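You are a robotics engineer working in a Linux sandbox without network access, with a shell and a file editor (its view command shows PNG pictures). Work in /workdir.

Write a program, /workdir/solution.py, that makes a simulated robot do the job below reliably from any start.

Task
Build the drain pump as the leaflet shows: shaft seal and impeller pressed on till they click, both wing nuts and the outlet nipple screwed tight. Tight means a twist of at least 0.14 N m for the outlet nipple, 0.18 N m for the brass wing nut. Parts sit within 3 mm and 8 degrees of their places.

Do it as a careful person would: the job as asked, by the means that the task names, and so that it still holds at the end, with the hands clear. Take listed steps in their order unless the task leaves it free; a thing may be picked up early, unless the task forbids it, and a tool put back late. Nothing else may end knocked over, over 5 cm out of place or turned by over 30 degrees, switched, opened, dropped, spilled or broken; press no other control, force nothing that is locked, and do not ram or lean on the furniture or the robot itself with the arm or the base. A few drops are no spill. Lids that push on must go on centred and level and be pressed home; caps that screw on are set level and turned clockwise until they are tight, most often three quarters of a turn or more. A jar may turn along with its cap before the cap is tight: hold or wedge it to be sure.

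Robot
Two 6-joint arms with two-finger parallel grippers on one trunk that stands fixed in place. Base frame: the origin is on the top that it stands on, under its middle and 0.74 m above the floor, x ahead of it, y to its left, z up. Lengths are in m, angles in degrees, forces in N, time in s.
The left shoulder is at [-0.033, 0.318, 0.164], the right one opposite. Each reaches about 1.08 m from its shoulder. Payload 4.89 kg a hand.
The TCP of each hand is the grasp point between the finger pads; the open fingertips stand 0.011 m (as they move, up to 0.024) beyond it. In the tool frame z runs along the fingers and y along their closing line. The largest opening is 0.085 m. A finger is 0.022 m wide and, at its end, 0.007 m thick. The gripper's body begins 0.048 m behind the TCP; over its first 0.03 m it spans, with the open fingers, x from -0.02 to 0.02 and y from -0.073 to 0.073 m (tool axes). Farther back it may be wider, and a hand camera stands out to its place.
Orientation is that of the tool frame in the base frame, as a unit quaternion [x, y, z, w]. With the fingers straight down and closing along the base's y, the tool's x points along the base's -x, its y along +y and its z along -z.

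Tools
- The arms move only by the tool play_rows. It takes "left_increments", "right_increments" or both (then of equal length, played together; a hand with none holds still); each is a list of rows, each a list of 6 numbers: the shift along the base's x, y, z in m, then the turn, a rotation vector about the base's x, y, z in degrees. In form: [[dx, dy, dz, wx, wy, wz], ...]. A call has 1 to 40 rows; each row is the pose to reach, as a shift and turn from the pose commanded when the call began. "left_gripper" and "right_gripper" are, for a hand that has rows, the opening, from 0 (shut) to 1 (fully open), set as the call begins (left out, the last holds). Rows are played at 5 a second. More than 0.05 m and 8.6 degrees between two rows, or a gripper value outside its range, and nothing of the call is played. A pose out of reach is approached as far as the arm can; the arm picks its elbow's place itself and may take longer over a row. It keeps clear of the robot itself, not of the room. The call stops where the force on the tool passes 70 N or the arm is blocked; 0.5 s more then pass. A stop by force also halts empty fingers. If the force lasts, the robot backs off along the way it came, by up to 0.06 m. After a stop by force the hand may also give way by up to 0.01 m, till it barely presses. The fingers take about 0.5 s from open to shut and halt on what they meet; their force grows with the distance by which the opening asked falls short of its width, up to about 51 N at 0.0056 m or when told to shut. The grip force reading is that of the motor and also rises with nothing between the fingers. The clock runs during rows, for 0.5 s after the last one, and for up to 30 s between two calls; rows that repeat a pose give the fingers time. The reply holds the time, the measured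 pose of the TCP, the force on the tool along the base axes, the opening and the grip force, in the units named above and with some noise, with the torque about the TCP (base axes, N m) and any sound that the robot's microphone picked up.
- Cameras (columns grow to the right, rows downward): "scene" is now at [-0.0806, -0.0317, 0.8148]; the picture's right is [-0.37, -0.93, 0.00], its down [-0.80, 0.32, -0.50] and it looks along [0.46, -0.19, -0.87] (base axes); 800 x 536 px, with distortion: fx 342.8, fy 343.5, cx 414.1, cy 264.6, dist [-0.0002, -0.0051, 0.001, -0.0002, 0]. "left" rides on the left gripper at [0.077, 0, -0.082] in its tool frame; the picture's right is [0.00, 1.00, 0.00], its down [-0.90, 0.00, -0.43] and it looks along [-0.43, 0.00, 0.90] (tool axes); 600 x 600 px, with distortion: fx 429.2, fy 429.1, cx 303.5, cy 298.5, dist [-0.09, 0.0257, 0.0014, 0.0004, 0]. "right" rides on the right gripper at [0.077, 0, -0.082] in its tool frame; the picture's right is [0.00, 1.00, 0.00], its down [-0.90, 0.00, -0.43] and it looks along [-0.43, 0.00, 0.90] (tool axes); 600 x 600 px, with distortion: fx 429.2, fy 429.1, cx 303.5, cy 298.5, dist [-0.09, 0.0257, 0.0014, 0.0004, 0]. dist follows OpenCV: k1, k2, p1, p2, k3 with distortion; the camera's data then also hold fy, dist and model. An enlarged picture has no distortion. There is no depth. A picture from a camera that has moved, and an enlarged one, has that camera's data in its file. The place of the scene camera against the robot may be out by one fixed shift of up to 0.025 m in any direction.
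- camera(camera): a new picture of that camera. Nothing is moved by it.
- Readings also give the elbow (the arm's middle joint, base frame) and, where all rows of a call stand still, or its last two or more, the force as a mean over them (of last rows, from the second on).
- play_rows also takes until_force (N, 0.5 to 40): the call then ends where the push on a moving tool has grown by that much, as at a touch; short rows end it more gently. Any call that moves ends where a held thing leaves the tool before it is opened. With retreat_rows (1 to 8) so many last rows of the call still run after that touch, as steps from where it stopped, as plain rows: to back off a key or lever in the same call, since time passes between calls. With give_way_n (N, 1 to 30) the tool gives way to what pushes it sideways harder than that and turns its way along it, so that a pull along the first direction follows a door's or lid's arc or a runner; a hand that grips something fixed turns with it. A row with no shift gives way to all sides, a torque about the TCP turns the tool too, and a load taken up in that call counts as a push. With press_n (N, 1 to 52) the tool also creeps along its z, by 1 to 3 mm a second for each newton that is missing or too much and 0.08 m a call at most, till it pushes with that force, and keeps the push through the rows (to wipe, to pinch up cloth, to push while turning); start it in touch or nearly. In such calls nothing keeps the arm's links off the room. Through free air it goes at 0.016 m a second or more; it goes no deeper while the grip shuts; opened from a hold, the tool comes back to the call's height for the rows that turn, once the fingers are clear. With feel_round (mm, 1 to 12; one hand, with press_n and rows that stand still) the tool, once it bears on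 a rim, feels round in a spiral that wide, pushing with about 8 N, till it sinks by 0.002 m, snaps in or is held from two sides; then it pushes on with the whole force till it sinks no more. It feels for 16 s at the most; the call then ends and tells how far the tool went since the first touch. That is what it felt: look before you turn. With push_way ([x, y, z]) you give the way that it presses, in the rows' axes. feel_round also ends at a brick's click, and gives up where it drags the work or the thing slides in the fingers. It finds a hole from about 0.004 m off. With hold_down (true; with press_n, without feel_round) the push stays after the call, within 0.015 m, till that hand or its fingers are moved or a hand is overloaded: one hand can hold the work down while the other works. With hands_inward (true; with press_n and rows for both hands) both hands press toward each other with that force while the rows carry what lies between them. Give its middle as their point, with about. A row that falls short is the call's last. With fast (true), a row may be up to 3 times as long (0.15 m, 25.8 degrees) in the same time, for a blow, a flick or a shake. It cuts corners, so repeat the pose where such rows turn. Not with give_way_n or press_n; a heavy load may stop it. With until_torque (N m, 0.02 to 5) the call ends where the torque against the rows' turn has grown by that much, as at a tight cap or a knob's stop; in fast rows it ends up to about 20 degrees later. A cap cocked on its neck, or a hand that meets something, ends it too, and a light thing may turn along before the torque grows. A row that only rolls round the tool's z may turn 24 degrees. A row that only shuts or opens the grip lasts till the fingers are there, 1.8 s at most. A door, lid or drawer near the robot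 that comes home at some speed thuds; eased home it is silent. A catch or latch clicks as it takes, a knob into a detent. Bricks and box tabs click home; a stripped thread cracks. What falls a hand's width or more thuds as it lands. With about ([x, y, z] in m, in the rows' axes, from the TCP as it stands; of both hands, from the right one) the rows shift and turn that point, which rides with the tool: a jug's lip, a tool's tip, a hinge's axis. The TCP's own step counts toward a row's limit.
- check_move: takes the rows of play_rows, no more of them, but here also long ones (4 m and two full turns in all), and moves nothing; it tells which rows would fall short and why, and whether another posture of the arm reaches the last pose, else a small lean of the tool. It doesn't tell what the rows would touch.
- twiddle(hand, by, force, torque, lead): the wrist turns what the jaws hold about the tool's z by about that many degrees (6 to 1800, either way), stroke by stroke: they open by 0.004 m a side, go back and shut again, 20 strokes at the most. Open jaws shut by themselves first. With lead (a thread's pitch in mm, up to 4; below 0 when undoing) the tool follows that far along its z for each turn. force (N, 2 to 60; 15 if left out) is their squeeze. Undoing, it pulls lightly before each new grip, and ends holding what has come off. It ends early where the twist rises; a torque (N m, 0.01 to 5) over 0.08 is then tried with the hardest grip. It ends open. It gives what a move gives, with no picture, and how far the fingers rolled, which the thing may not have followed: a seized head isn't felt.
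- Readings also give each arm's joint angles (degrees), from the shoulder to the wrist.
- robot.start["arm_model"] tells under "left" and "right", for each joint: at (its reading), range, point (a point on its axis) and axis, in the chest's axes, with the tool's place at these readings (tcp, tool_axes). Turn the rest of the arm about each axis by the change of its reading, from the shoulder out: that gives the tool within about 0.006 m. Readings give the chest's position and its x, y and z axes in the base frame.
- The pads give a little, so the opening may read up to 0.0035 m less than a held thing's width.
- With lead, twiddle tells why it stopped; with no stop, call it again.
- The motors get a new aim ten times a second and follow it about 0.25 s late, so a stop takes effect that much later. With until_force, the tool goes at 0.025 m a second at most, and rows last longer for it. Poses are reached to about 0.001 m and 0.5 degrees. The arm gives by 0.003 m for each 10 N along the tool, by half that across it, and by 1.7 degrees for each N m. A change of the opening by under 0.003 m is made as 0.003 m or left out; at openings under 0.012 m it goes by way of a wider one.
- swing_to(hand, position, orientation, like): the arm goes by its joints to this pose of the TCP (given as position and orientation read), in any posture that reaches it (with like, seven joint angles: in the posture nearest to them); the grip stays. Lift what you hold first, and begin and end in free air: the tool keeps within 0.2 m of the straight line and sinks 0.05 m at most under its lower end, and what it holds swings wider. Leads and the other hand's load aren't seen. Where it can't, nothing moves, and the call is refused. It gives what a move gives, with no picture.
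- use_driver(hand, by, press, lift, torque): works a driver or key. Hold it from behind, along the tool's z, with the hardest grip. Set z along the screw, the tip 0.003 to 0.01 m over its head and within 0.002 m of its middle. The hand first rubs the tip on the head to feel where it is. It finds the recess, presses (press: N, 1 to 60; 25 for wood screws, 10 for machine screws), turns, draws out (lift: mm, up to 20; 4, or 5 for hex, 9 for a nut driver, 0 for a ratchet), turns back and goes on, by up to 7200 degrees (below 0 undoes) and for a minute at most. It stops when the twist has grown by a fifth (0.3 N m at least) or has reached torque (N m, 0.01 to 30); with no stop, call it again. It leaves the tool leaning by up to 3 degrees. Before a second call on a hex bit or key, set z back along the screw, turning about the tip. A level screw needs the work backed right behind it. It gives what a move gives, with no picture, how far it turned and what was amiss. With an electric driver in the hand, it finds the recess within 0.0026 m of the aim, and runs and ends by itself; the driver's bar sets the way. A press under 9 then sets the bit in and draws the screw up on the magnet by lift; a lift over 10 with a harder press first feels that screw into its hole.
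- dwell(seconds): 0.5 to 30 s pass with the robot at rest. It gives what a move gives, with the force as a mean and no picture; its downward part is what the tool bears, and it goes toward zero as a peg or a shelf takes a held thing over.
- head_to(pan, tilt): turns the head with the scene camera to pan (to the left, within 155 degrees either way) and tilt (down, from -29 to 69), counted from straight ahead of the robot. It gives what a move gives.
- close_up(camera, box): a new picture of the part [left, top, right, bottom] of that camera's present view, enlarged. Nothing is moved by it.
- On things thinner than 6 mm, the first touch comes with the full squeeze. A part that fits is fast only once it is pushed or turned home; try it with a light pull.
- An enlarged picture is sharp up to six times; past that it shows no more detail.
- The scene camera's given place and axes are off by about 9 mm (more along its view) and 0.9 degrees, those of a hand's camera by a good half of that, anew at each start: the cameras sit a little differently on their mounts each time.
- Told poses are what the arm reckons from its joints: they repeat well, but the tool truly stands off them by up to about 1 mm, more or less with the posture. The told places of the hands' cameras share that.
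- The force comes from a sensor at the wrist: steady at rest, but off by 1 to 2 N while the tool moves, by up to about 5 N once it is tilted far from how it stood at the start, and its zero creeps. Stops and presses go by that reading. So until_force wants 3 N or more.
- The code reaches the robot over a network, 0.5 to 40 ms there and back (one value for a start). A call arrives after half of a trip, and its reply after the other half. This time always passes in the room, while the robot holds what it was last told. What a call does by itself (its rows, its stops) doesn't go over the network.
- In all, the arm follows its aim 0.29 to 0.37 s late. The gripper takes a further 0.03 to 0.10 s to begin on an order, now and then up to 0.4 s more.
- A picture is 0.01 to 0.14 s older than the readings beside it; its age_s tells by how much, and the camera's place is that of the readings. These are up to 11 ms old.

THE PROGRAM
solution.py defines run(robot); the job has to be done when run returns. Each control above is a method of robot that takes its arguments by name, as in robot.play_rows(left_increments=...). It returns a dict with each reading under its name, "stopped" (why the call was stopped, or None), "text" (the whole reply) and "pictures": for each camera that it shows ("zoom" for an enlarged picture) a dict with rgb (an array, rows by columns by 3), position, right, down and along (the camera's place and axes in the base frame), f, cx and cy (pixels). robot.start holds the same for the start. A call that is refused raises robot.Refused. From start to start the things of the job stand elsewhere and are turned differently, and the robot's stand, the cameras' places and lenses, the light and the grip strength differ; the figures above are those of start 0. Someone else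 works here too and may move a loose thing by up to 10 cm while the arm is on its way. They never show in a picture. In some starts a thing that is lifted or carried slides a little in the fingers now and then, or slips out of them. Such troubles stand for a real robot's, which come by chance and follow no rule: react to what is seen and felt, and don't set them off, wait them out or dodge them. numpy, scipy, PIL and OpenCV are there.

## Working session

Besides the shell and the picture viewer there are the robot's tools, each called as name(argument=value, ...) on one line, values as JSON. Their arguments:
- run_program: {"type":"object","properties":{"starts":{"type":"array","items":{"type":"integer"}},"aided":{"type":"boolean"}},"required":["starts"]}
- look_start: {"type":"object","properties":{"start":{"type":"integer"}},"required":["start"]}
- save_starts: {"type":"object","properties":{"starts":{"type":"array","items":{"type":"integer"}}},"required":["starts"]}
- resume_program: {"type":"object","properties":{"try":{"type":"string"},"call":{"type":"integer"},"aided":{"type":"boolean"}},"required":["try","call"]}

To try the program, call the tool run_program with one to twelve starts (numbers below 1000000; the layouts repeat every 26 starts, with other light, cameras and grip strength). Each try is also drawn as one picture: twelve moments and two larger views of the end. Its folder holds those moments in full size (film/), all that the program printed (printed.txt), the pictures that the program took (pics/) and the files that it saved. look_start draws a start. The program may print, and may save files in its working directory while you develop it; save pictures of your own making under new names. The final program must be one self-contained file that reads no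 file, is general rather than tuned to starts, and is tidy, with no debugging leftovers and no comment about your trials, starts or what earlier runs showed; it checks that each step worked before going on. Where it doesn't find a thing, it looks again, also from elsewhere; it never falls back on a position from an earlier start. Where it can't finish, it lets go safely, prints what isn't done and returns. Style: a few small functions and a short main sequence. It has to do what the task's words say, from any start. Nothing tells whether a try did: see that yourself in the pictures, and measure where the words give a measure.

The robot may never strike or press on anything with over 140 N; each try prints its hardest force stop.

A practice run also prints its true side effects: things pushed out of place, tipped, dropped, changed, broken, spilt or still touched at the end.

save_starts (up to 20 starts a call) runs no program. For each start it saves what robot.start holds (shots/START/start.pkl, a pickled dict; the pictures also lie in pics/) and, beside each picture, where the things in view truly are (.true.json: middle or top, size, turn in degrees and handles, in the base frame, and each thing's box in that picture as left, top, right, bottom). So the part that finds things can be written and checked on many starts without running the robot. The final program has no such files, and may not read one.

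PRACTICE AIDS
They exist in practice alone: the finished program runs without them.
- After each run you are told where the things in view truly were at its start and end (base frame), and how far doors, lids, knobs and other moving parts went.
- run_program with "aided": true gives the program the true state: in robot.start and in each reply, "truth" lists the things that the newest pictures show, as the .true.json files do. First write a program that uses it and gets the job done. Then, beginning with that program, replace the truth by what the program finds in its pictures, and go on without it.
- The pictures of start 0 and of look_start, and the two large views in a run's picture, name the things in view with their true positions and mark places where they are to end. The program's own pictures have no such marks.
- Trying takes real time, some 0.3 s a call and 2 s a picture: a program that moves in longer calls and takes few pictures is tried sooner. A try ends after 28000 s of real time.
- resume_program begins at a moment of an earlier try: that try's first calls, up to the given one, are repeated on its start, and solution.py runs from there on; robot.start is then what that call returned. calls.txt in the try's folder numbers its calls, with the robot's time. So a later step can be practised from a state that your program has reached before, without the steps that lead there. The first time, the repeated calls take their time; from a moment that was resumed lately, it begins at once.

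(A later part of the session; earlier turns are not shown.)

```bash
cd /workdir && cat src/i_build.py
```

```text
# ---------------------------------------------------------------- putting parts on the pump

SEAL_SEAT, IMPELLER_SEAT, RING_SEAT, HOUSING_SEAT = (0, 0, 71), (0, 0, 83), (0, 0, 65.5), (0, 0, 71.2)
NUT_SEATS, BALL_SEAT, NIPPLE_SEAT = ((-STUD, 0, 102.4), (STUD, 0, 102.4)), (0, OUTLET, 96), (0, OUTLET, 103)
SHAFT_TOP, STUD_TOP, OUTLET_TOP = 93.7, 111, 113.2
ANY_TURN = range(0, 360, 10)


def on_pump(bench, seat, height=None):
    """The pose of a seat (mm in the motor's frame), or of the place at another height over it."""
    return bench.pump.pose @ frame(np.array([*seat[:2], seat[2] if height is None else height]) * MM)


def sees_pump(bench, seat, reach, turns=(0,)):
    """Measures the pump from the builder's hand, most closely round a seat; tells whether it is there."""
    arm = bench.builder
    views = [bench.look(arm, on_pump(bench, seat)[:3, 3], 0.045), bench.look(arm)]
    for view in views:
        view.screens = [arm.held] if arm.held else []
    return track(views, bench.pump, reach, turns)


def hover(bench, seat, hold, turns, roll=None, width=None):
    """Goes high over a seat, with the wrist near a roll if one is given, and finds the pump; gives the turn taken."""
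    arm = bench.builder
    for _ in range(3):
        high = on_pump(bench, seat, bench.pump.shape.height / MM + 15)
        poses = np.array([high @ spin(turn) @ inv(hold) for turn in turns])
        costs = 0 if roll is None else abs(joints_for(arm.hand, poses)[:, 5] - roll) / 10
        plan = choose(bench, arm, [[backed(pose), pose] for pose in poses], costs, width or arm.width, arm.load, [bench.pump])
        if not plan:
            raise Trouble('the hand cannot get over the pump')
        go(bench, plan, plan.poses[-1], width)
        if arm.held:
            check_hold(bench, arm)
        if sees_pump(bench, seat, 0.02, range(-20, 21, 2)):
            return heading(inv(high) @ plan.poses[-1] @ hold)
        lose(bench, bench.pump)
        survey(bench, ['motor'])
        if not bench.named('motor'):
            bench.things.append(bench.pump)
        bench.pump = bench.named('motor')[0]
    raise Trouble('the pump could not be measured')


def line_up(bench, seat, entry, turns=ANY_TURN, roll=None):
    """Brings the held part level over its seat, just above the height at which it first touches."""
    arm = bench.builder
    turn = spin(hover(bench, seat, arm.hold, turns, roll))
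    arm.line(on_pump(bench, seat, entry + 8) @ turn @ inv(arm.hold))
    check_hold(bench, arm, closely=True)
    if not sees_pump(bench, seat, 0.002):
        raise Trouble(f'the {arm.held.name} could not be lined up')
    arm.line(on_pump(bench, seat, entry + 2.5) @ turn @ inv(arm.hold))


def sink(arm, height, force=5):
    """Lowers the held part to rest at a height (mm), feeling round for the hole if it stands on the rim."""
    lower(arm, height * MM, force)
    if arm.held.pose[2, 3] > (height + 6) * MM:
        arm.play(np.zeros((4, 6)), press_n=8, feel_round=3)
        arm.lift(3 * MM)
        lower(arm, height * MM, force)
    if arm.held.pose[2, 3] > (height + 2.5) * MM:
        raise Trouble(f'the {arm.held.name} does not go down to its seat')


def add(bench, part, seat):
    """Makes a part a piece of the pump; one whose turn is not fixed counts as a plain post."""
    pump, kind, shape = bench.pump, part.kind, part.shape
    if kind.period in (60, 180):
        shape = Shape(solids=[post(shape.radius / MM, 0, shape.height / MM)])
    pump.shape = pump.shape.plus(shape, np.array(seat) * MM)
    pump.kind = pump.kind._replace(shape=pump.shape)
    if part.name in ('impeller', 'housing'):
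        skin, *circles = ((radius, height + seat[2]) for radius, height in (kind.skin, *kind.circles))
        pump.kind = pump.kind._replace(circles=circles, skin=skin, tint=kind.tint)


def stand_motor(bench):
    bench.pump = make_handy(bench, 'motor')


def lay_on_shaft(bench, name, seat):
    fetch(bench, name)
    bench.builder.clicks = 0
    line_up(bench, seat, SHAFT_TOP)
    sink(bench.builder, seat[2] + 1)
    add(bench, release(bench.builder), seat)


def press_home(bench, seat, height):
    """Presses on a part of this height (mm) on the shaft, with the fingers astride the shaft, till it clicks."""
    arm, width = bench.builder, 0.009
    tips = inv(rise(fingertips(width)) @ DOWN)
    turn = spin(hover(bench, seat, tips, ANY_TURN, width=width))
    arm.line(on_pump(bench, seat, max(seat[2] + height, SHAFT_TOP) + 6) @ turn @ inv(tips))
    arm.lift((seat[2] + height - 3) * MM - (arm.pose @ tips)[2, 3], 0.0025, until_force=5)
    for force in (25, 38, 52):
        arm.play(np.zeros((8, 6)), press_n=force)
        if arm.clicks:
            break
    arm.lift(0.04)
    if not arm.clicks:
        raise Trouble('there was no click')


def red_on_seat(bench):
    """The share of the ring's seat that the builder's camera sees as red."""
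    seat, shares = on_pump(bench, RING_SEAT), []
    view = bench.look(bench.builder, seat[:3, 3], 0.04)
    view.screens = [bench.pump]
    for radius in (25.4, 28):
        points = carry(seat, rim(radius, 5)[:, :3] * MM)
        red, green, _ = view.colours(points[None])[0].T
        shown = view.shows(points)
        shares.append(np.sum(shown & (2 * np.log(red / green) > 0.4)) / max(shown.sum(), 12))
    return min(shares)


def settle_ring(bench, turn):
    """Centres a ring that hangs askew, from inside and from outside, and presses it down."""
    arm, above = bench.builder, 115
    turn = spin(hover(bench, RING_SEAT, inv(rise(fingertips(0.03)) @ DOWN), (turn, turn + 180), width=0.03))
    for first, then, height in ((12, 35, 97.5), (74, 58.6, 66.5), (50, 50, 69)):
        start = on_pump(bench, RING_SEAT, above) @ turn @ rise(fingertips(then * MM)) @ DOWN
        arm.line(start, width=first * MM)
        arm.lift((height - above) * MM, 0.005, until_force=6)
        arm.grip(then * MM)
        arm.grip(first * MM)
        arm.line(start)
    arm.lift(0.025, width=0.07)


def lay_ring(bench):
    """Lets the ring down over the impeller, held by its wall with the fingers away from the studs, and settles it."""
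    arm = bench.builder
    if not bench.named('ring'):
        hover(bench, RING_SEAT, inv(rise(0.04) @ DOWN), ANY_TURN, width=OPEN)
    if bench.named('ring') or red_on_seat(bench) < 0.1:
        fetch(bench, 'ring')
        level = heading(inv(arm.hold) @ DOWN)
        line_up(bench, RING_SEAT, 103, (-level, 180 - level))
        lower(arm, 0.097, force=4)
        lose(bench, release(arm))
    bench.loose['ring'] = 1
    for turn in (45, 135, 45, 135):
        share = red_on_seat(bench)
        if share > 0.96:
            bench.loose['ring'] = 0
            return add(bench, Thing(KINDS['ring'], frame()), RING_SEAT)
        if share > 0.1:
            settle_ring(bench, turn)
    raise Trouble('the ring does not lie round the boss')


def lay_housing(bench):
    fetch(bench, 'housing')
    line_up(bench, HOUSING_SEAT, STUD_TOP, (0,))
    sink(bench.builder, HOUSING_SEAT[2], force=10)
    add(bench, release(bench.builder), HOUSING_SEAT)


def lay_ball(bench):
    arm = bench.builder
    fetch(bench, 'ball')
    line_up(bench, BALL_SEAT, OUTLET_TOP)
    lower(arm, (OUTLET_TOP - GRIPS['ball'].tips) * MM, force=4)
    ball = release(arm)
    ball.pose = on_pump(bench, BALL_SEAT, BALL_SEAT[2] + 7)
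    if not tinted(bench.look(arm, ball.middle, 0.02), ball):
        raise Trouble('the ball does not lie in the outlet')
    add(bench, ball, BALL_SEAT)


# ---------------------------------------------------------------- screwing

class Thread(NamedTuple):
    """In mm: the heights at which the part first touches and at which it rests on the thread, and the pitch.
    grip is how it is held to be turned."""
    entry: float
    start: float
    pitch: float
    grip: Grip


THREADS = {'nut': Thread(STUD_TOP, 108.5, 1, Grip(11.2, 2.8, 38)),
           'nipple': Thread(OUTLET_TOP + 1, 114, 4, Grip(8, 33.8, 44))}
FIRST_STROKE = 310
SNUG_TWIST, NUT_TWIST, NIPPLE_TWIST = 0.13, 0.26, 0.24


def turning(degrees, step, depth=0.0):
    """Rows that turn the tool clockwise by so much, at a depth under where it stands."""
    angles = np.linspace(0, degrees, int(np.ceil(abs(degrees) / step)) + 1)[1:]
    return np.c_[np.zeros((len(angles), 2)), 0 * angles - depth, np.zeros((len(angles), 2)), -angles]


def upward_force(arm):
    arm.play(np.zeros((3, 6)))
    return arm.reading('wrist_force')[2]


def start_thread(bench, name, seat):
    """Sets a part on its thread and turns it till a light pull shows that it has caught."""
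    arm, thread = bench.builder, THREADS[name]
    fetch(bench, name)
    line_up(bench, seat, thread.entry, roll=-160)
    free = upward_force(arm)
    sink(arm, thread.start)
    rows = turning(FIRST_STROKE, 8.2, 2 * MM)
    rows[:, 2] += rows[:, 5] / 360 * (thread.pitch + 0.7) * MM
    arm.play(np.vstack([(0, 0, -2 * MM, 0, 0, 0), rows]), about=(arm.held.pose - arm.pose)[:3, 3].tolist())
    for _ in range(4):
        arm.lift(2.5 * MM)
        pull = free - upward_force(arm)
        if pull > 3:
            break
    else:
        raise Trouble(f'the {name} did not catch its thread')
    arm.lift(-0.3 * MM * pull)
    part = release(arm)
    part.turned = FIRST_STROKE
    bench.screws[seat] = part
    add(bench, part, seat)


def get_round(bench, seat):
    """Puts the open fingers round the part on a thread, with room for the wrist to turn."""
    arm, part = bench.builder, bench.screws[seat]
    grip = THREADS[part.name].grip
    turns = heading(inv(bench.pump.pose) @ part.pose) + np.arange(0, 360, part.kind.period or 15)
    turn = hover(bench, seat, inv(grasp(grip)), turns, -110, grip.opening * MM)
    part.pose = on_pump(bench, seat, part.pose[2, 3] / MM) @ spin(turn)
    views = [bench.look(arm, part.middle, 0.03)]
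    if not track(views, part, 0.001, range(-36, 37, 3), (0.001, 0.001, 0.0015, 0, 0, 10)):
        raise Trouble(f'the {part.name} is not on its thread')
    turn = heading(inv(bench.pump.pose) @ part.pose) if part.kind.period else turn
    reach_round(arm, part, on_pump(bench, seat, part.pose[2, 3] / MM) @ spin(turn) @ grasp(grip))
    return part


def let_go_of(arm, part):
    grip = THREADS[part.name].grip
    part.pose = arm.pose @ inv(grasp(grip))
    arm.grip(grip.opening * MM)
    arm.lift(0.045)


def run_down(bench, seat, degrees):
    """Spins a part down its thread by half turns, till it has turned so far in all or begins to resist."""
    arm, lean_on = bench.builder, 4 * MM
    part = get_round(bench, seat)
    thread = THREADS[part.name]
    while True:
        by, before = min(degrees - part.turned, 180), arm.pose
        end = (0, 0, -thread.pitch * MM * by / 360, 0, 0, -by)
        rows = np.vstack([np.zeros((3, 6)), (0, 0, -lean_on, 0, 0, 0), turning(by, 22.5, lean_on), end, end])
        stopped = arm.play(rows, 0, until_torque=0.2)
        part.turned += (heading(before) - heading(arm.pose) + 90) % 360 - 90
        if stopped or part.turned > degrees - 10:
            return let_go_of(arm, part)
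        arm.play(np.vstack([np.zeros((3, 6)), turning(-180, 22.5)]), thread.grip.opening * MM)


def tighten(bench, seat, most, target):
    """Turns a part on, by so many degrees at most, leaning on it so that the pump stays; tells whether it is tight."""
    arm, lean_on = bench.builder, 7 * MM
    part = get_round(bench, seat)
    turned, twist = 0, 0.0
    upward_force(arm)
    free = arm.reading('ft_torque')[2]
    arm.grip(0)
    arm.lift(-lean_on)
    while twist < target and turned < most:
        step = np.clip(90 * (target - twist), 4, 20) if turned else 4
        rows = turning(step, 10)
        arm.play(np.vstack([rows, rows[-1], rows[-1]]))
        turned, twist = turned + step, arm.reading('ft_torque')[2] - free
    arm.play([(0, 0, 0, 0, 0, 2 * twist)] * 2)
    arm.lift(lean_on)
    let_go_of(arm, part)
    return twist >= target


def tighten_nuts(bench):
    """Tightens the nuts by turns, so that the housing stays level: till one is snug, then till both are tight."""
    tight = []
    for seat in NUT_SEATS[::-1] * 8:
        tight.append(tighten(bench, seat, 120, NUT_TWIST if any(tight) else SNUG_TWIST))
        if sum(tight) > 2 and all(tight[-2:]):
            return
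    raise Trouble('the wing nuts do not get tight')


def tighten_nipple(bench):
    if not any(tighten(bench, NIPPLE_SEAT, 200, NIPPLE_TWIST) for _ in range(4)):
        raise Trouble('the nipple does not get tight')


# ---------------------------------------------------------------- the job

def raise_hands(bench):
    for arm in (bench.builder, bench.helper):
        wake(arm)


def find_parts(bench):
    """Finds the parts, and notes the area of the table that they and the robot stand on."""
    look_with_head(bench)
    for arm in (bench.builder, bench.helper):
        look_with_hand(bench, arm)
    survey(bench, GRIPS, looks=14)
    survey(bench, ['motor'])
    feet = [thing.balls[thing.balls[:, 2] < 0.02, :2] for thing in bench.things]
    sides = ConvexHull(np.vstack([FEET, *feet])).equations
    bench.ground = GROUND[(GROUND[:, :2] @ sides[:, :2].T + sides[:, 2] < -0.02).all(1)]


def free_hands(bench):
    """Draws the hands back; what they still hold is set down, what they lost is to be searched for."""
    for arm in (bench.builder, bench.helper):
        if arm.holding:
            set_down(bench, arm)
        arm.line(backed(arm.pose), 0.012)
        if arm.held:
            bench.loose[arm.held.name] += 1
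            bench.dropped.add(arm.held.name)
            lose(bench, release(arm))


def recover(bench):
    """Gets ready to try a step again; a pump that is still open is stood ready anew."""
    free_hands(bench)
    if bench.pump and bench.loose['ring']:
        stand_motor(bench)


def withdraw(bench):
    """Ends with the hands empty, if they can be emptied, and high."""
    for _ in range(2):
        with contextlib.suppress(Trouble):
            free_hands(bench)
    for arm in (bench.builder, bench.helper):
        arm.lift(max(0.3 - arm.pose[2, 3], 0))


def attempt(bench, step, *details):
    """Does a step, trying again where it goes wrong."""
    for tries in range(8):
        try:
            if tries:
                recover(bench)
            return step(bench, *details)
        except Trouble as trouble:
            last = trouble
    raise last


STEPS = (('raise the hands', raise_hands),
         ('find the parts', find_parts),
         ('stand the motor ready', stand_motor),
         ('put the seal on', lay_on_shaft, 'seal', SEAL_SEAT),
         ('press the seal home', press_home, SEAL_SEAT, 12),
         ('put the impeller on', lay_on_shaft, 'impeller', IMPELLER_SEAT),
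         ('press the impeller home', press_home, IMPELLER_SEAT, 13),
         ('lay the ring round the boss', lay_ring),
         ('put the housing on', lay_housing),
         ('start the first wing nut', start_thread, 'nut', NUT_SEATS[0]),
         ('run the first wing nut down', run_down, NUT_SEATS[0], 1870),
         ('start the second wing nut', start_thread, 'nut', NUT_SEATS[1]),
         ('run the second wing nut down', run_down, NUT_SEATS[1], 1870),
         ('tighten the wing nuts', tighten_nuts),
         ('put the ball in', lay_ball),
         ('start the nipple', start_thread, 'nipple', NIPPLE_SEAT),
         ('run the nipple down', run_down, NIPPLE_SEAT, 800),
         ('tighten the nipple', tighten_nipple))


def run(robot):
    bench, steps = Bench(robot), list(STEPS)
    try:
        while steps:
            attempt(bench, *steps[0][1:])
            steps.pop(0)
    except (Trouble, robot.Refused) as trouble:
        print(f'Gave up: {trouble}. Not done: {"; ".join(step[0] for step in steps)}.')
    withdraw(bench)
```

```bash
cd /workdir && cat src/x_dbg.py src/y.py src/z.py dev/st.py dev/ed.py; cat dev/fks.sh; wc -l dev/fake.py
```

```text
import pickle,time,traceback
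def overlay(view,*things,name=None):
    im=np.clip((view.rgb/255.)**0.7*255,0,255).astype(np.uint8).copy()
    for t in things:
        for u in view.outline(t)[1]: cv2.circle(im,(int(u[0]*8),int(u[1]*8)),8,(255,0,255),-1,cv2.LINE_AA,3)
    if name: cv2.imwrite(name+'.jpg',im[...,::-1])
    return im
def P(pose): return '(%.1f %.1f %.1f | %.1f lean %.1f)'%(*(pose[:3,3]*1000),heading(pose),min(lean(pose),180-lean(pose)))
class Spy:
    def __init__(s,r): s.r=r; s.start=r.start; s.Refused=r.Refused; s.truth=r.start.get('truth',[]); s.n=0; s.t=0; s.pics=0
    def __getattr__(s,k):
        def f(**a):
            o=getattr(s.r,k)(**a); s.n+=1; s.t=o.get('clock',s.t); s.pics+=k=='close_up'
            if o.get('pictures') and 'truth' in o: s.truth=o['truth']
            return o
        return f
def say(arm,tag):
    r=arm.reply; s=r['text']; i=s.lower().find('heard')
    print('  %-9s #%d t=%.0f %s w=%.1f g=%.0f F=%s T=%s %s %s'%(tag,arm.robot.n,r['clock'],P(arm.pose),arm.width*1000,arm.reading('grip_force'),arm.reading('wrist_force'),arm.reading('ft_torque'),(r['stopped'] or '')[:100],s[i:i+60].split('\n')[0] if i>=0 else ''))
def inventory(bench):
    for t in bench.things: print('   inv',t.name,P(t.pose),'doubt %.3f score %.2f'%(t.doubt,t.score))

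import os,sys
RESUME=None
VERBOSE=True
def _wrap(name,show):
    f=globals()[name]
    def g(*a,**k):
        o=f(*a,**k); s=show(o,*a,**k)
        if s: print(s)
        return o
    globals()[name]=g
_S={'n':0}
def _shot(view,*things,tag=''):
    _S['n']+=1; n='o%03d_%s'%(_S['n'],tag); overlay(view,*things,name=n)
    pickle.dump(([dict({k:x for k,x in v.__dict__.items() if k not in('rgb','tones','fields','screens')},screens=[_flat(t,{}) for t in v.screens]) for v in _S['fit'][0]],_flat(things[0],{})),open(n+'.pkl','wb')); return n
_look=Bench.look
def look(self,*a):
    v=_look(self,*a); v.call=self.robot.n-_S.get('base',0); _S['view']=v; return v
Bench.look=look
_fit=fit
def fit(views,thing,*a,**k):
    o=_fit(views,thing,*a,**k); _S['share']=o; _S['fit']=(views,thing.at(thing.pose)); return o
def _last(tag):
    v,t=_S['fit']; return '%s share %.2f %s'%(P(t.pose),_S['share'],_shot(v[0] if tag=='pump' else v[-1],t,tag=tag))
def _accepted(o,thing,twin):
    v=_S['fit'][0]; _S['fit']=(v,twin); _S['share']=twin.score
    return '   track %s %s %s'%(thing.name,o,_last('pump' if len(v)==2 and thing.name=='motor' else thing.name))
_wrap('accept',_accepted)
_wrap('measure_hold',lambda o,b,arm:'   holds %s %s %s hold %s'%(arm.held.name,o,_last('held'),P(inv(arm.hold)@DOWN)))
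def _red(o,b):
    _S['fit']=([_S['view']],Thing(KINDS['ring'],on_pump(b,RING_SEAT))); _S['share']=o; return '   red '+_last('red')
_wrap('red_on_seat',_red)
_wrap('align',lambda o,views,thing:'   align %s %d views %s mount %s'%(thing.name,len(views),_last('cal'),np.round(views[0].mount*[1e3,1e3,1e3,1,1,1],2)))
_play=Arm.play
def play(self,rows,width=None,**o):
    r=_play(self,rows,width,**o); st=[f.name for f in traceback.extract_stack()[:-1] if f.name not in('shift','line','lift','play','g','<lambda>','<genexpr>')]
    if r or st[-1] not in ('grip','upward_force','follow','go_straight') or self.held and not self.holding: say(self,self.hand[0]+':'+st[-1][:9])
    return r
Arm.play=play
_attempt=attempt
_wrap('enter',lambda o,b,t:'   seen %s %s doubt %.3f score %.2f'%(t.name,P(t.pose),t.doubt,t.score) if t.name=='motor' or t.doubt<.02 and _S.get('k',0)>1 else None)
_expect=Arm.expect
def expect(self,goal):
    try: _expect(self,goal)
    except Trouble: print('   MISS',P(goal),self.joints,self.reply['text'][:420]); raise
Arm.expect=expect
def _state(bench):
    d=dict(bench.__dict__); d.pop('robot'); d['builder'],d['helper']=({k:v for k,v in a.__dict__.items() if k!='robot'} for a in (bench.builder,bench.helper))
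    for a in ('builder','helper'): d[a]['reply']={k:v for k,v in d[a]['reply'].items() if k!='pictures'}
    return d
class _Pk(pickle.Pickler):
    def persistent_id(s,o): return o.__name__ if isinstance(o,type) and o in (Thing,Shape,Kind) else None
    def reducer_override(s,o): return NotImplemented
def _flat(o,memo):
    if id(o) in memo: return memo[id(o)]
    if isinstance(o,Kind): return ('@Kind',[_flat(x,memo) for x in o])
    if isinstance(o,(Thing,Shape)):
        memo[id(o)]=r=['@'+type(o).__name__,{}]; r[1].update({k:_flat(v,memo) for k,v in o.__dict__.items()}); return r
    if isinstance(o,dict): return {k:_flat(v,memo) for k,v in o.items()}
    if isinstance(o,list): return [_flat(v,memo) for v in o]
    return o
def _unflat(o,memo):
    if id(o) in memo: return memo[id(o)]
    if isinstance(o,tuple) and len(o)==2 and isinstance(o[0],str) and o[0]=='@Kind':
        v=[_unflat(x,memo) for x in o[1]]; k=KINDS[v[0]]
        if len(v[1].edges)==len(k.shape.edges) and len(v[1].solids)==len(k.shape.solids): return k
        return k._replace(shape=v[1],circles=v[3],skin=v[4],tint=GREY if tuple(v[5])==GREY else v[5])
    if isinstance(o,list) and o and isinstance(o[0],str) and o[0][:1]=='@':
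        memo[id(o)]=r=object.__new__({'@Thing':Thing,'@Shape':Shape}[o[0]]); r.__dict__.update({k:_unflat(v,memo) for k,v in o[1].items()}); return r
    if isinstance(o,dict): return {k:_unflat(v,memo) for k,v in o.items()}
    if isinstance(o,list): return [_unflat(v,memo) for v in o]
    return o
def attempt(bench,step,*d):
    k=_S['k']=_S.get('k',-1)+1
    if RESUME and k<RESUME[1]: return
    if RESUME and k==RESUME[1]:
        import glob
        s=_unflat(pickle.load(open(glob.glob('/workdir/runs/%s*/state%02d.pkl'%RESUME)[0],'rb')),{}); bench.robot.n=s.pop('n')
        for a in ('builder','helper'): getattr(bench,a).__dict__.update(s.pop(a))
        bench.__dict__.update(s)
    else:
        if k: bench.builder.play(np.zeros((1,6)))
        pickle.dump(_flat(dict(_state(bench),n=bench.robot.n),{}),open('state%02d.pkl'%k,'wb'))
    print('STEP %d %s call %d t=%.0f cpu=%.0f'%(k,STEPS[k][0],bench.robot.n,bench.robot.t,time.process_time()))
    def w(bench,*d):
        try: return step(bench,*d)
        except Trouble as e:
            _S.setdefault('troubles',[]).append('%d:%s'%(k,e)); print('TROUBLE',e,[f.name for f in traceback.extract_tb(e.__traceback__)][1:]); raise
    _attempt(bench,w,*d)
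    if k==1: inventory(bench)
_run=run
def run(robot):
    robot=Spy(robot); out=sys.stdout; sys.stdout=open('log.txt','w',buffering=1)
    try: _run(robot)
    except Exception: _S.setdefault('troubles',[]).append('CRASH '+traceback.format_exc()[-700:]); traceback.print_exc(file=sys.stdout)
    sys.stdout=out
    print(*[l.strip()[:200] for l in open('log.txt') if l.startswith('Gave')],'END t=%.0f pics=%d cpu=%.0f'%(robot.t,robot.pics,time.process_time()),_S.get('troubles',''))
_wrap('go',lambda o,b,plan,*a:'GO done')
_travel=travel
def travel(bench,arm,goal,width=None):
    print('TRAVEL',arm.hand,arm.joints,'->',joints_for(arm.hand,goal).round(),turn_range(bench,arm),[(t.name,t.doubt) for t in bench.things]); 
    try: _travel(bench,arm,goal,width)
    finally: print(arm.joints)
def run(robot,_r=run):
    global STEPS,RESUME
    RESUME=('030_start34',1)
    STEPS=STEPS[:RESUME[1]+1]
    def attempt_once(bench,step,*d): return step(bench,*d)
    globals()['_attempt']=attempt_once
    _r(robot); print(open('log.txt').read()[:1500])
"""load('030_start29',2) -> g, bench  (offline replay of planning and vision)"""
import sys,glob,pickle,json,numpy as np,cv2
sys.path.insert(0,'/workdir/dev')
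from data import *
np.set_printoptions(precision=3,suppress=True,linewidth=170)
g=lib(*'a_geo b_shapes c_see d_kin e_arm f_plan g_find h_hand i_build x_dbg'.split())
y=open('/workdir/src/y.py').read(); exec(y[y.index('def _unflat'):y.index('def attempt')],g)
G=type('G',(),g)
def folder(run): return glob.glob('/workdir/runs/%s'%run)[0]
def load(run,k):
    s=g['_unflat'](pickle.load(open(folder(run)+'/state%02d.pkl'%k,'rb')),{}); s.pop('n')
    R=type('R',(),dict(start=s['builder']['reply']))(); b=g['Bench'](R)
    for a in ('builder','helper'): getattr(b,a).__dict__.update(s.pop(a))
    b.__dict__.update(s); return b
def shot(run,n):
    f=glob.glob(folder(run)+'/o%03d_*.pkl'%n)[0]; vs,t=pickle.load(open(f,'rb')); out=[]
    for d in vs:
        v=object.__new__(g['View']); v.__dict__.update(d); v.screens=[g['_unflat'](x,{}) for x in d['screens']]; v.fields={}
        v.rgb=cv2.imread(pic(run,d['call']))[...,::-1].copy()
        v.tones=np.sqrt(cv2.GaussianBlur(v.rgb.astype(np.float32),(0,0),1.0)+4); out.append(v)
    return out,g['_unflat'](t,{})
def pic(run,call):
    C=[int(l.split()[0]) for l in open(folder(run)+'/calls.txt') if 'close_up' in l]
    F=sorted(glob.glob(folder(run)+'/pics/*_zoom.png'),key=lambda f:int(f.split('/')[-1].split('_')[0]))
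    return F[C.index(call)-len(C)]
def sub(p,*pairs):
    p='/workdir/src/'+p; s=open(p).read()
    for a,b in pairs:
        assert s.count(a)==1,(p,s.count(a),a); s=s.replace(a,b)
    open(p,'w').write(s)
def cut(p,a,b,new):
    p='/workdir/src/'+p; s=open(p).read(); i=s.index(a); j=s.index(b,i) if b else len(s)
    open(p,'w').write(s[:i]+new+s[j:])
cd /workdir; sh dev/fk.sh "$@" > fake/all.txt 2>&1
python3 - <<'P'
import re
t=open('/workdir/fake/all.txt').read()
for b in re.split(r'(?m)^(?=L\d+ )',t)[1:]:
    h=b.split('\n')[0]; print(' '.join(h.split()[:4]),h[h.rfind('} {')+2:],'|',' '.join('%s:%s%s'%(n,a[0],x) for n,a,x in re.findall(r'take (\w+) by (\w+) tilt (\d+)',b)),'|',*sorted(set(re.findall(r'(?:TROUBLE|Gave|CRASH)[^;\n]{0,70}',b))), b[-300:] if 'CRASH' in b else '')
P
118 dev/fake.py
```

```bash
cd /workdir && cat dev/fake.py dev/fk.sh; awk '/STEP 11/,0' runs/036_start56/log.txt | cut -c1-230 | head -70
```

```text
"""Kinematic stand-in for the robot, with truth-based perception: tests the planning only."""
import sys,time,pickle,traceback,numpy as np
sys.path.insert(0,'/workdir/dev')
from data import *
from scipy.spatial.transform import Rotation as Rot
MODS='a_geo b_shapes c_see d_kin e_arm f_plan g_find h_hand i_build'.split()
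def simulate(s,seed=0,verbose=False):
    g=lib(*MODS); G=type('G',(),g); frame=g['frame']; inv=np.linalg.inv; rng=np.random.default_rng(seed)
    st=pickle.load(open(f'/workdir/shots/{s}/start.pkl','rb'))
    T=[g['Thing'](g['KINDS'][t['name'].split()[-1]],tpose(g,t)) for t in L[s]]
    if not any(t.name=='leaflet' for t in T): T.append(g['Thing'](g['KINDS']['leaflet'],frame((-.174,.079,0),(0,0,85))))
    for t in T: t.mounted=False
    log=[]
    class R:
        Refused=type('Refused',(Exception,),{})
        def __init__(r):
            r.start=st; r.q={h:np.delete(np.array(st[h+'_joint angles'],float),2) for h in ('left','right')}
            r.pose={h:frame(st[h+'_position'])@frame(turn=Rot.from_quat(st[h+'_orientation']).as_rotvec(degrees=True)) for h in r.q}
            r.w={h:.085 for h in r.q}; r.held={h:None for h in r.q}; r.t=0; r.pan=0; r.worst={}; r.pics=0; r.fz=0; r.calls=0; r.hs=[]; r.step=''; r.turns={h:[999,-999] for h in r.q}
        def reply(r,text=''):
            o={'stopped':None,'text':text,'clock':r.t}
            for h in r.q:
                o.update({h+'_position':r.pose[h][:3,3].round(4),h+'_orientation':Rot.from_matrix(r.pose[h][:3,:3]).as_quat(),h+'_width':r.w[h],h+'_joint angles':np.insert(r.q[h],2,0),
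                  h+'_wrist_force':[0,0,r.fz],h+'_ft_torque':[0,0,1.0*(r.held[h] is not None)],h+'_grip_force':0})
            return o
        def check(r,h):
            o='left' if h=='right' else 'right'; held=r.held[h]
            B=g['body'](h,r.q[h],r.w[h],held[0].at(held[1]).balls if held else g['NOTHING'])[0]
            def note(k,v):
                if v<r.worst.get(k,(9,))[0]: r.worst[k]=(round(float(v),3),r.step,round(r.t))
            note(h+'-arm',g['ball_gaps'](B,g['body'](o,r.q[o],r.w[o])[0]).min()); note(h+'-mast',g['ball_gaps'](B,g['MAST']).min())
            r.turns[h]=[min(r.turns[h][0],round(r.q[h][0])),max(r.turns[h][1],round(r.q[h][0]))]
            for t in T:
                if any(x and x[0] is t for x in r.held.values()): continue
                gaps=g['thing_gaps'](t,B); near=g['apart'](t.pose,r.pose[h])<(.125 if t.mounted or t.name in('motor','board') else .06) and t.name!='leaflet'
                note(h+'-'+t.name,gaps[6:58 if near else None].min())
        def play_rows(r,**k):
            h='left' if 'left_increments' in k else 'right'; rows=np.array(k[h+'_increments']); assert 1<=len(rows)<=40,len(rows); r.calls+=1
            if h+'_gripper' in k:
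                w=k[h+'_gripper']*.085
                if r.held[h] and w>r.w[h]+.003:
                    t=r.held[h][0]; r.held[h]=None; t.pose=g['upright'](t.pose)
                    if t.pose[2,3]<.03: t.pose[2,3]=0; log.append('put %s %s by %s'%(t.name,t.pose[:2,3].round(2),h))
                    else:
                        t.mounted=True; t.pose[2,3]={'ring':.0655,'ball':.096,'seal':.071,'impeller':.083,'housing':.0712}.get(t.name,t.pose[2,3])
                if not r.held[h]:
                    r.w[h]=w
                    for t in T:
                        gr=g['THREADS'][t.name].grip if t.mounted and t.name in g['THREADS'] else g['GRIPS'].get(t.name)
                        if gr and w<gr.width*.001:
                            p=(inv(t.pose)@r.pose[h]@frame((0,0,g['fingertips'](gr.width*.001))))[:3,3]*1000
                            if abs(np.hypot(*p[:2])-gr.aside)<7 and abs(p[2]-gr.tips)<(4 if t.name=='motor' else 9) and (not t.mounted or t.name in('nut','nipple')):
                                r.held[h]=(t,inv(r.pose[h])@t.pose); r.w[h]=gr.width*.001
                                if not t.mounted: log.append('take %s by %s tilt %.0f'%(t.name,h,180-g['lean'](r.pose[h])))
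            p0=r.pose[h]; prev=p0; r.fz=-5 if abs(rows[-1][2]-.0025)<1e-6 else r.fz if not rows.any() else 0
            for row in rows:
                p=g['displaced'](p0,row); d=g['difference'](prev,p)
                pure=np.linalg.norm(d[:3])<1e-6 and np.linalg.norm(np.cross(d[3:],p[:3,2]))<.5
                assert np.linalg.norm(d[:3])<=.05 and np.linalg.norm(d[3:])<=(24 if pure else 8.6),('row too long',d)
                q=g['joints_for'](h,p)[0]
                if abs(r.q[h][1]+83)<25 and abs(r.q[h][0])>150: q=r.q[h]
                assert np.isfinite(q).all(),('unreachable',h,r.step,r.q[h].round(),p[:3,3])
                assert abs(q-r.q[h]).max()<30,('jump',h,r.step,q.round(),r.q[h].round())
                r.q[h]=q; r.pose[h]=prev=p; r.t+=.2
                if r.held[h]: r.held[h][0].pose=p@r.held[h][1]
                r.check(h)
                if r.held[h] and not r.held[h][0].mounted and g['apart'](p,next(t for t in T if t.name=='motor').pose)>(-1 if r.held[h][0].name=='motor' else .12): r.hs.append(r.held[h][0].pose[2,3])
            r.t+=.5
            return r.reply('heard: snap' if 'press_n' in k else '')
        def swing_to(r,hand,position,orientation,like):
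            r.q[hand]=np.delete(like,2); r.pose[hand]=g['links'](hand,r.q[hand])[-1][0]; r.t+=4; return r.reply()
        def head_to(r,pan,tilt): r.pan=pan; r.t+=2; return r.reply()
        def close_up(r,camera,box):
            r.pics+=1
            if camera=='scene':
                a,b=np.radians(r.pan),np.radians(69); al=np.array([np.cos(a)*np.cos(b),np.sin(a)*np.cos(b),-np.sin(b)]); ri=np.array([np.sin(a),-np.cos(a),0])
                pos=np.array([-.14,0,.82])+.06*np.array([np.cos(a),np.sin(a),0]); f,cx,cy,W=343,414,265,800
            else:
                P=r.pose[camera]; pos=g['carry'](P,g['CAMERA']); al=P[:3,:3]@g['SIGHT']; ri=P[:3,1]; f,cx,cy,W=429,300,300,600
            k=W/(box[2]-box[0])
            return {'pictures':{'zoom':dict(rgb=np.zeros((int(k*(box[3]-box[1])),W,3),np.uint8),f=f*k,cx=(cx-box[0])*k,cy=(cy-box[1])*k,position=pos,right=ri,down=np.cross(al,ri),along=al)}}
    robot=R()
    def visible(view,t):
        keep=view.screens; view.screens=[x for x in T if x.name=='leaflet' and x is not t]
        v=view.shows(g['carry'](t.pose,t.shape.edges[:,:3])).mean(); view.screens=keep; return v
    def noisy(view,t):
        e=.02 if view.tool is None else .004
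        return g['Thing'](t.kind,frame((*rng.normal(0,e,2),0))@t.pose,score=.7)
    g['sightings']=lambda view,kind,area:[noisy(view,t) for t in T if t.name==kind.name and not t.mounted and t.pose[2,3]<.03 and visible(view,t)>.75 and (t.pose[:2,3]>area[0]).all() and (t.pose[:2,3]<area[1]).all() and not(view.tool is None and t.name in('nut','seal','ball','board') and rng.random()<.4)]
    g['leaflet_in']=lambda view,guess=None:next((noisy(view,t) for t in T if t.name=='leaflet' and visible(view,t)>.3),None)
    def track(views,thing,reach,turns=(0,),freedom=None):
        t=min((t for t in T if t.name==thing.name),key=lambda t:g['apart'](t.pose,thing.pose))
        if t.mounted: return True
        if g['apart'](t.pose,thing.pose)>reach+.004 or max(visible(v,t) for v in views)<.2: log.append('UNSEEN %s %.2f'%(t.name,visible(views[-1],t))); return False
        thing.pose,thing.doubt=t.pose.copy(),.002; return True
    g['track']=g['locate']=track
    g['align']=lambda views,thing:(log.append('cal on %s %d views, vis %s'%(thing.name,len(views),round(min(visible(v,next(t for t in T if t.name==thing.name)) for v in views),1))),track(views,thing,.05))[1]*1.
    g['measure_hold']=lambda bench,arm:robot.held[arm.hand] is not None
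    g['tinted']=lambda *a:True; g['red_on_seat']=lambda b:1.*any(t.name=='ring' and t.mounted for t in T)
    att=g['attempt']
    def attempt(bench,step,*d):
        def wrapped(bench,*d):
            robot.step=step.__name__+str(d[:1] if d and isinstance(d[0],str) else '')
            try: step(bench,*d)
            except g['Trouble'] as e: log.append('TROUBLE %s: %s'%(robot.step,e)); raise
            if step.__name__ in('find_parts','stand_motor'): log.append('%s t=%.0f'%(robot.step,robot.t))
        robot.bench=bench
        return att(bench,wrapped,*d)
    g['attempt']=attempt; g['print']=lambda *a:log.append(' '.join(map(str,a))[:110])
    t0=time.process_time()
    try: g['run'](robot)
    except Exception as e: log.append('CRASH '+traceback.format_exc()[-900:])
    m=next(t for t in L[s] if 'motor' in t['name'])['centre']
    print(f'L{s} t={robot.t:.0f} h={np.percentile(robot.hs or [0],[50,90,100]).round(2).tolist()}'.replace(', ','/')+f' cpu={time.process_time()-t0:.0f} motor {m[:2]} r={np.hypot(m[0]-.06,m[1]+.42):.2f} turns {robot.turns}',{k:v for k,v in robot.worst.items() if v[0]<(.02 if 'arm' in k else .004)})
    print('    '+'; '.join(l for l in log if verbose or not (l.startswith('take') and l.endswith('right tilt 0') and 'motor' not in l)),flush=True)
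    return g,robot,T
if __name__=='__main__':
    for s in map(int,sys.argv[1:]): simulate(s)
cd /workdir; export OMP_NUM_THREADS=1 OPENBLAS_NUM_THREADS=1
echo ${@:-$(seq 0 25)} | tr ' ' '\n' | xargs -P2 -I{} sh -c 'timeout 280 python3 dev/fake.py {} > fake/{}.txt 2>&1'
for s in ${@:-$(seq 0 25)}; do cat fake/$s.txt; done
STEP 11 start the second wing nut call 284 t=448 cpu=40
   track nut True (29.8 283.6 0.0 | -80.8 lean 0.0) share 0.74 o057_nut
   track nut True (29.7 283.6 0.0 | -79.6 lean 0.0) share 0.68 o058_nut
  l:reach_rou #294 t=470 (36.6 269.5 52.4 | -65.7 lean 24.0) w=28.1 g=0 F=[0.  0.3 0.6] T=[-0.06 -0.04  0.  ]  
  l:reach_rou #295 t=471 (36.6 269.5 52.4 | -65.7 lean 24.0) w=28.1 g=0 F=[-0.1  0.1  0.7] T=[-0.04 -0.04 -0.01]  
   MISS (31.9 278.9 28.4 | -64.6 lean 24.0) [ 52.1 -31.1 154.3  99.8  95.5 167.5] clock: 470.7
left_position: [0.0366, 0.2695, 0.0524]
left_orientation: [0.822, -0.531, -0.175, -0.113]
left_wrist_force: [-0.1, 0.1, 0.7]
left_ft_torque: [-0.04, -0.04, -0.01]
left_width: 0.0281
left_grip_force: 0.1
left_joint angles: [52.1, -31.1, 0.0, 154.3, 99.8, 95.5, 167.5]
left_elbow: [-0.0799, 0.589, 0.528]
right_position: [-0.0744, -0.1184, 0.4203]
right_orientation: [0.708, -0.706, 0.001, -0.001]
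right_wrist
TROUBLE the left hand did not get where it should ['start_thread', 'fetch', 'make_handy', 'relocate', 'take', 'reach_round', 'expect', 'expect']
  r:free_hand #296 t=472 (-74.4 -118.4 420.3 | -89.8 lean 0.2) w=38.0 g=0 F=[ 0.2 -0.6  0. ] T=[ 0.08 -0.02  0.  ]  
  l:free_hand #297 t=475 (63.6 209.0 199.8 | -65.7 lean 24.0) w=28.1 g=0 F=[-0.6  0.1 -0.3] T=[ 0.01 -0.1  -0.04]  
   track nut True (29.8 283.2 0.0 | -78.4 lean 0.0) share 0.80 o059_nut
TROUBLE the right arm was held up on its way ['start_thread', 'fetch', 'make_handy', 'relocate', 'take', 'go', 'travel', 'follow']
  r:free_hand #307 t=497 (47.0 203.4 199.7 | -78.4 lean 24.1) w=28.1 g=0 F=[ 0.5  0.4 -0.7] T=[0.01 0.05 0.02]  
  l:free_hand #308 t=498 (178.4 112.0 419.3 | 135.1 lean 0.3) w=28.1 g=0 F=[-0.1  0.3 -0.2] T=[-0.06  0.03  0.  ]  
   track nut True (29.8 283.4 0.0 | 99.4 lean 0.0) share 0.88 o060_nut
TROUBLE the right arm was held up on its way ['start_thread', 'fetch', 'make_handy', 'relocate', 'take', 'go', 'travel', 'follow']
  r:free_hand #316 t=509 (42.9 203.7 199.7 | -80.9 lean 24.0) w=28.1 g=0 F=[ 0.8 -0.3  0.1] T=[0.02 0.09 0.04]  
  l:free_hand #317 t=510 (178.4 112.0 419.4 | 135.1 lean 0.3) w=28.1 g=0 F=[ 0.   0.5 -0.7] T=[-0.1   0.02  0.01]  
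   track nut True (29.7 283.3 0.0 | 99.4 lean 0.0) share 0.84 o061_nut
TROUBLE the right arm was held up on its way ['start_thread', 'fetch', 'make_handy', 'relocate', 'take', 'go', 'travel', 'follow']
  r:free_hand #325 t=522 (42.7 202.9 200.2 | -80.8 lean 24.0) w=28.1 g=0 F=[ 0.7  0.  -0.3] T=[-0.02  0.07  0.04]  
  l:free_hand #326 t=523 (178.4 112.0 419.3 | 135.1 lean 0.3) w=28.1 g=0 F=[-0.2  0.4 -0.5] T=[-0.07  0.    0.01]  
   track nut True (29.7 283.1 0.0 | 100.7 lean 0.0) share 0.80 o062_nut
TROUBLE the right arm was held up on its way ['start_thread', 'fetch', 'make_handy', 'relocate', 'take', 'go', 'travel', 'follow']
  r:free_hand #334 t=534 (45.1 202.9 199.7 | -79.1 lean 23.9) w=28.1 g=0 F=[-0.2 -0.3 -0.1] T=[ 0.03 -0.05 -0.01]  
  l:free_hand #335 t=535 (178.4 112.0 419.3 | 135.1 lean 0.3) w=28.1 g=0 F=[ 0.2  0.2 -0.6] T=[-0.05  0.04  0.  ]  
   track nut True (29.7 283.6 0.0 | 99.1 lean 0.0) share 0.81 o063_nut
TROUBLE the right arm was held up on its way ['start_thread', 'fetch', 'make_handy', 'relocate', 'take', 'go', 'travel', 'follow']
  r:free_hand #343 t=547 (42.6 203.1 199.4 | -80.7 lean 24.0) w=28.1 g=0 F=[ 0.4 -0.2 -0.2] T=[0.05 0.05 0.03]  
  l:free_hand #344 t=548 (178.4 112.0 419.3 | 135.1 lean 0.3) w=28.1 g=0 F=[-0.1  1.  -0.6] T=[-0.16  0.01  0.  ]  
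   track nut True (29.8 283.7 0.0 | 99.3 lean 0.0) share 0.86 o064_nut
TROUBLE the right arm was held up on its way ['start_thread', 'fetch', 'make_handy', 'relocate', 'take', 'go', 'travel', 'follow']
  r:free_hand #352 t=560 (42.9 204.1 200.0 | -80.7 lean 23.8) w=28.1 g=0 F=[0.4 0.3 0.3] T=[-0.07  0.03  0.03]  
  l:free_hand #353 t=561 (178.4 112.0 419.4 | 135.1 lean 0.3) w=28.1 g=0 F=[ 0.   0.8 -0.5] T=[-0.13  0.02 -0.01]  
   track nut True (29.9 283.5 0.0 | 99.5 lean 0.0) share 0.86 o065_nut
TROUBLE the right arm was held up on its way ['start_thread', 'fetch', 'make_handy', 'relocate', 'take', 'go', 'travel', 'follow']
Gave up: the right arm was held up on its way. Not done: start the second wing nut; run the second wing nut down; tighten the wing nuts; put the ball in; start the nipple; run the nipple down; tighten the nipple.
  r:free_hand #361 t=572 (43.3 202.7 200.2 | -80.7 lean 23.8) w=28.1 g=0 F=[ 0.3 -0.1  0.2] T=[-0.02  0.02  0.  ]  
  l:free_hand #362 t=573 (178.4 112.0 419.4 | 135.1 lean 0.3) w=28.1 g=0 F=[ 0.   0.5 -0.7] T=[-0.08  0.02  0.  ]  
  r:free_hand #363 t=574 (43.2 202.8 200.2 | -80.7 lean 23.8) w=28.1 g=0 F=[0.8 0.  0. ] T=[-0.04  0.09  0.03]  
  l:free_hand #364 t=575 (178.4 112.0 419.4 | 135.1 lean 0.3) w=28.1 g=0 F=[-0.5  0.4 -0.4] T=[-0.08 -0.05 -0.01]  
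  r:withdraw #365 t=577 (43.2 202.8 299.7 | -80.7 lean 23.8) w=28.1 g=0 F=[0.2 0.3 0.3] T=[-0.1   0.01  0.01]  
  l:withdraw #366 t=578 (178.4 112.0 419.4 | 135.1 lean 0.3) w=28.1 g=0 F=[-0.1  0.8 -0.8] T=[-0.14  0.01 -0.01]  
```

```bash
cd /workdir && ls runs/036_start56 | grep -v '^o[0-9]' | head -40; ls runs/036_start56/film; grep -n 'inv ' runs/036_start56/log.txt; grep -n STEP runs/036_start56/log.txt
```

```text
calls.txt
film
film.png
log.txt
pics
printed.txt
solution.py
state00.pkl
state01.pkl
state02.pkl
state03.pkl
state04.pkl
state05.pkl
state06.pkl
state07.pkl
state08.pkl
state09.pkl
state10.pkl
state11.pkl
00_0s.png
01_24s.png
02_65s.png
03_86s.png
04_110s.png
05_139s.png
06_184s.png
07_229s.png
08_287s.png
09_361s.png
10_472s.png
11_578s.png
9:   inv leaflet (-198.9 121.1 0.0 | 88.8 lean 0.0) doubt 0.012 score 0.28
10:   inv motor (210.5 8.2 0.0 | 108.5 lean 0.0) doubt 0.012 score 0.75
11:   inv impeller (73.2 -174.2 0.0 | 48.3 lean 0.0) doubt 0.012 score 0.73
12:   inv ball (133.9 -111.4 0.0 | -0.0 lean 0.0) doubt 0.012 score 0.97
13:   inv nut (188.4 144.4 0.0 | 51.1 lean 0.0) doubt 0.012 score 0.56
14:   inv board (-42.6 -140.1 0.0 | 85.5 lean 0.0) doubt 0.012 score 0.78
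15:   inv housing (19.1 144.6 0.0 | -113.6 lean 0.0) doubt 0.012 score 0.83
16:   inv nipple (118.7 218.6 0.0 | 0.0 lean 0.0) doubt 0.012 score 0.63
17:   inv nut (24.3 289.5 0.0 | 123.2 lean 0.0) doubt 0.012 score 0.63
18:   inv seal (125.0 123.1 0.0 | 0.0 lean 0.0) doubt 0.012 score 0.80
19:   inv ring (-48.5 -210.1 19.0 | 0.0 lean 0.0) doubt 0.012 score 0.84
1:STEP 0 raise the hands call 0 t=0 cpu=0
5:STEP 1 find the parts call 3 t=4 cpu=0
21:STEP 2 stand the motor ready call 23 t=49 cpu=19
24:STEP 3 put the seal on call 34 t=70 cpu=21
46:STEP 4 press the seal home call 62 t=105 cpu=23
53:STEP 5 put the impeller on call 70 t=114 cpu=24
82:STEP 6 press the impeller home call 115 t=174 cpu=28
89:STEP 7 lay the ring round the boss call 124 t=185 cpu=29
116:STEP 8 put the housing on call 168 t=241 cpu=31
143:STEP 9 start the first wing nut call 223 t=326 cpu=37
163:STEP 10 run the first wing nut down call 256 t=370 cpu=39
187:STEP 11 start the second wing nut call 284 t=448 cpu=40
```

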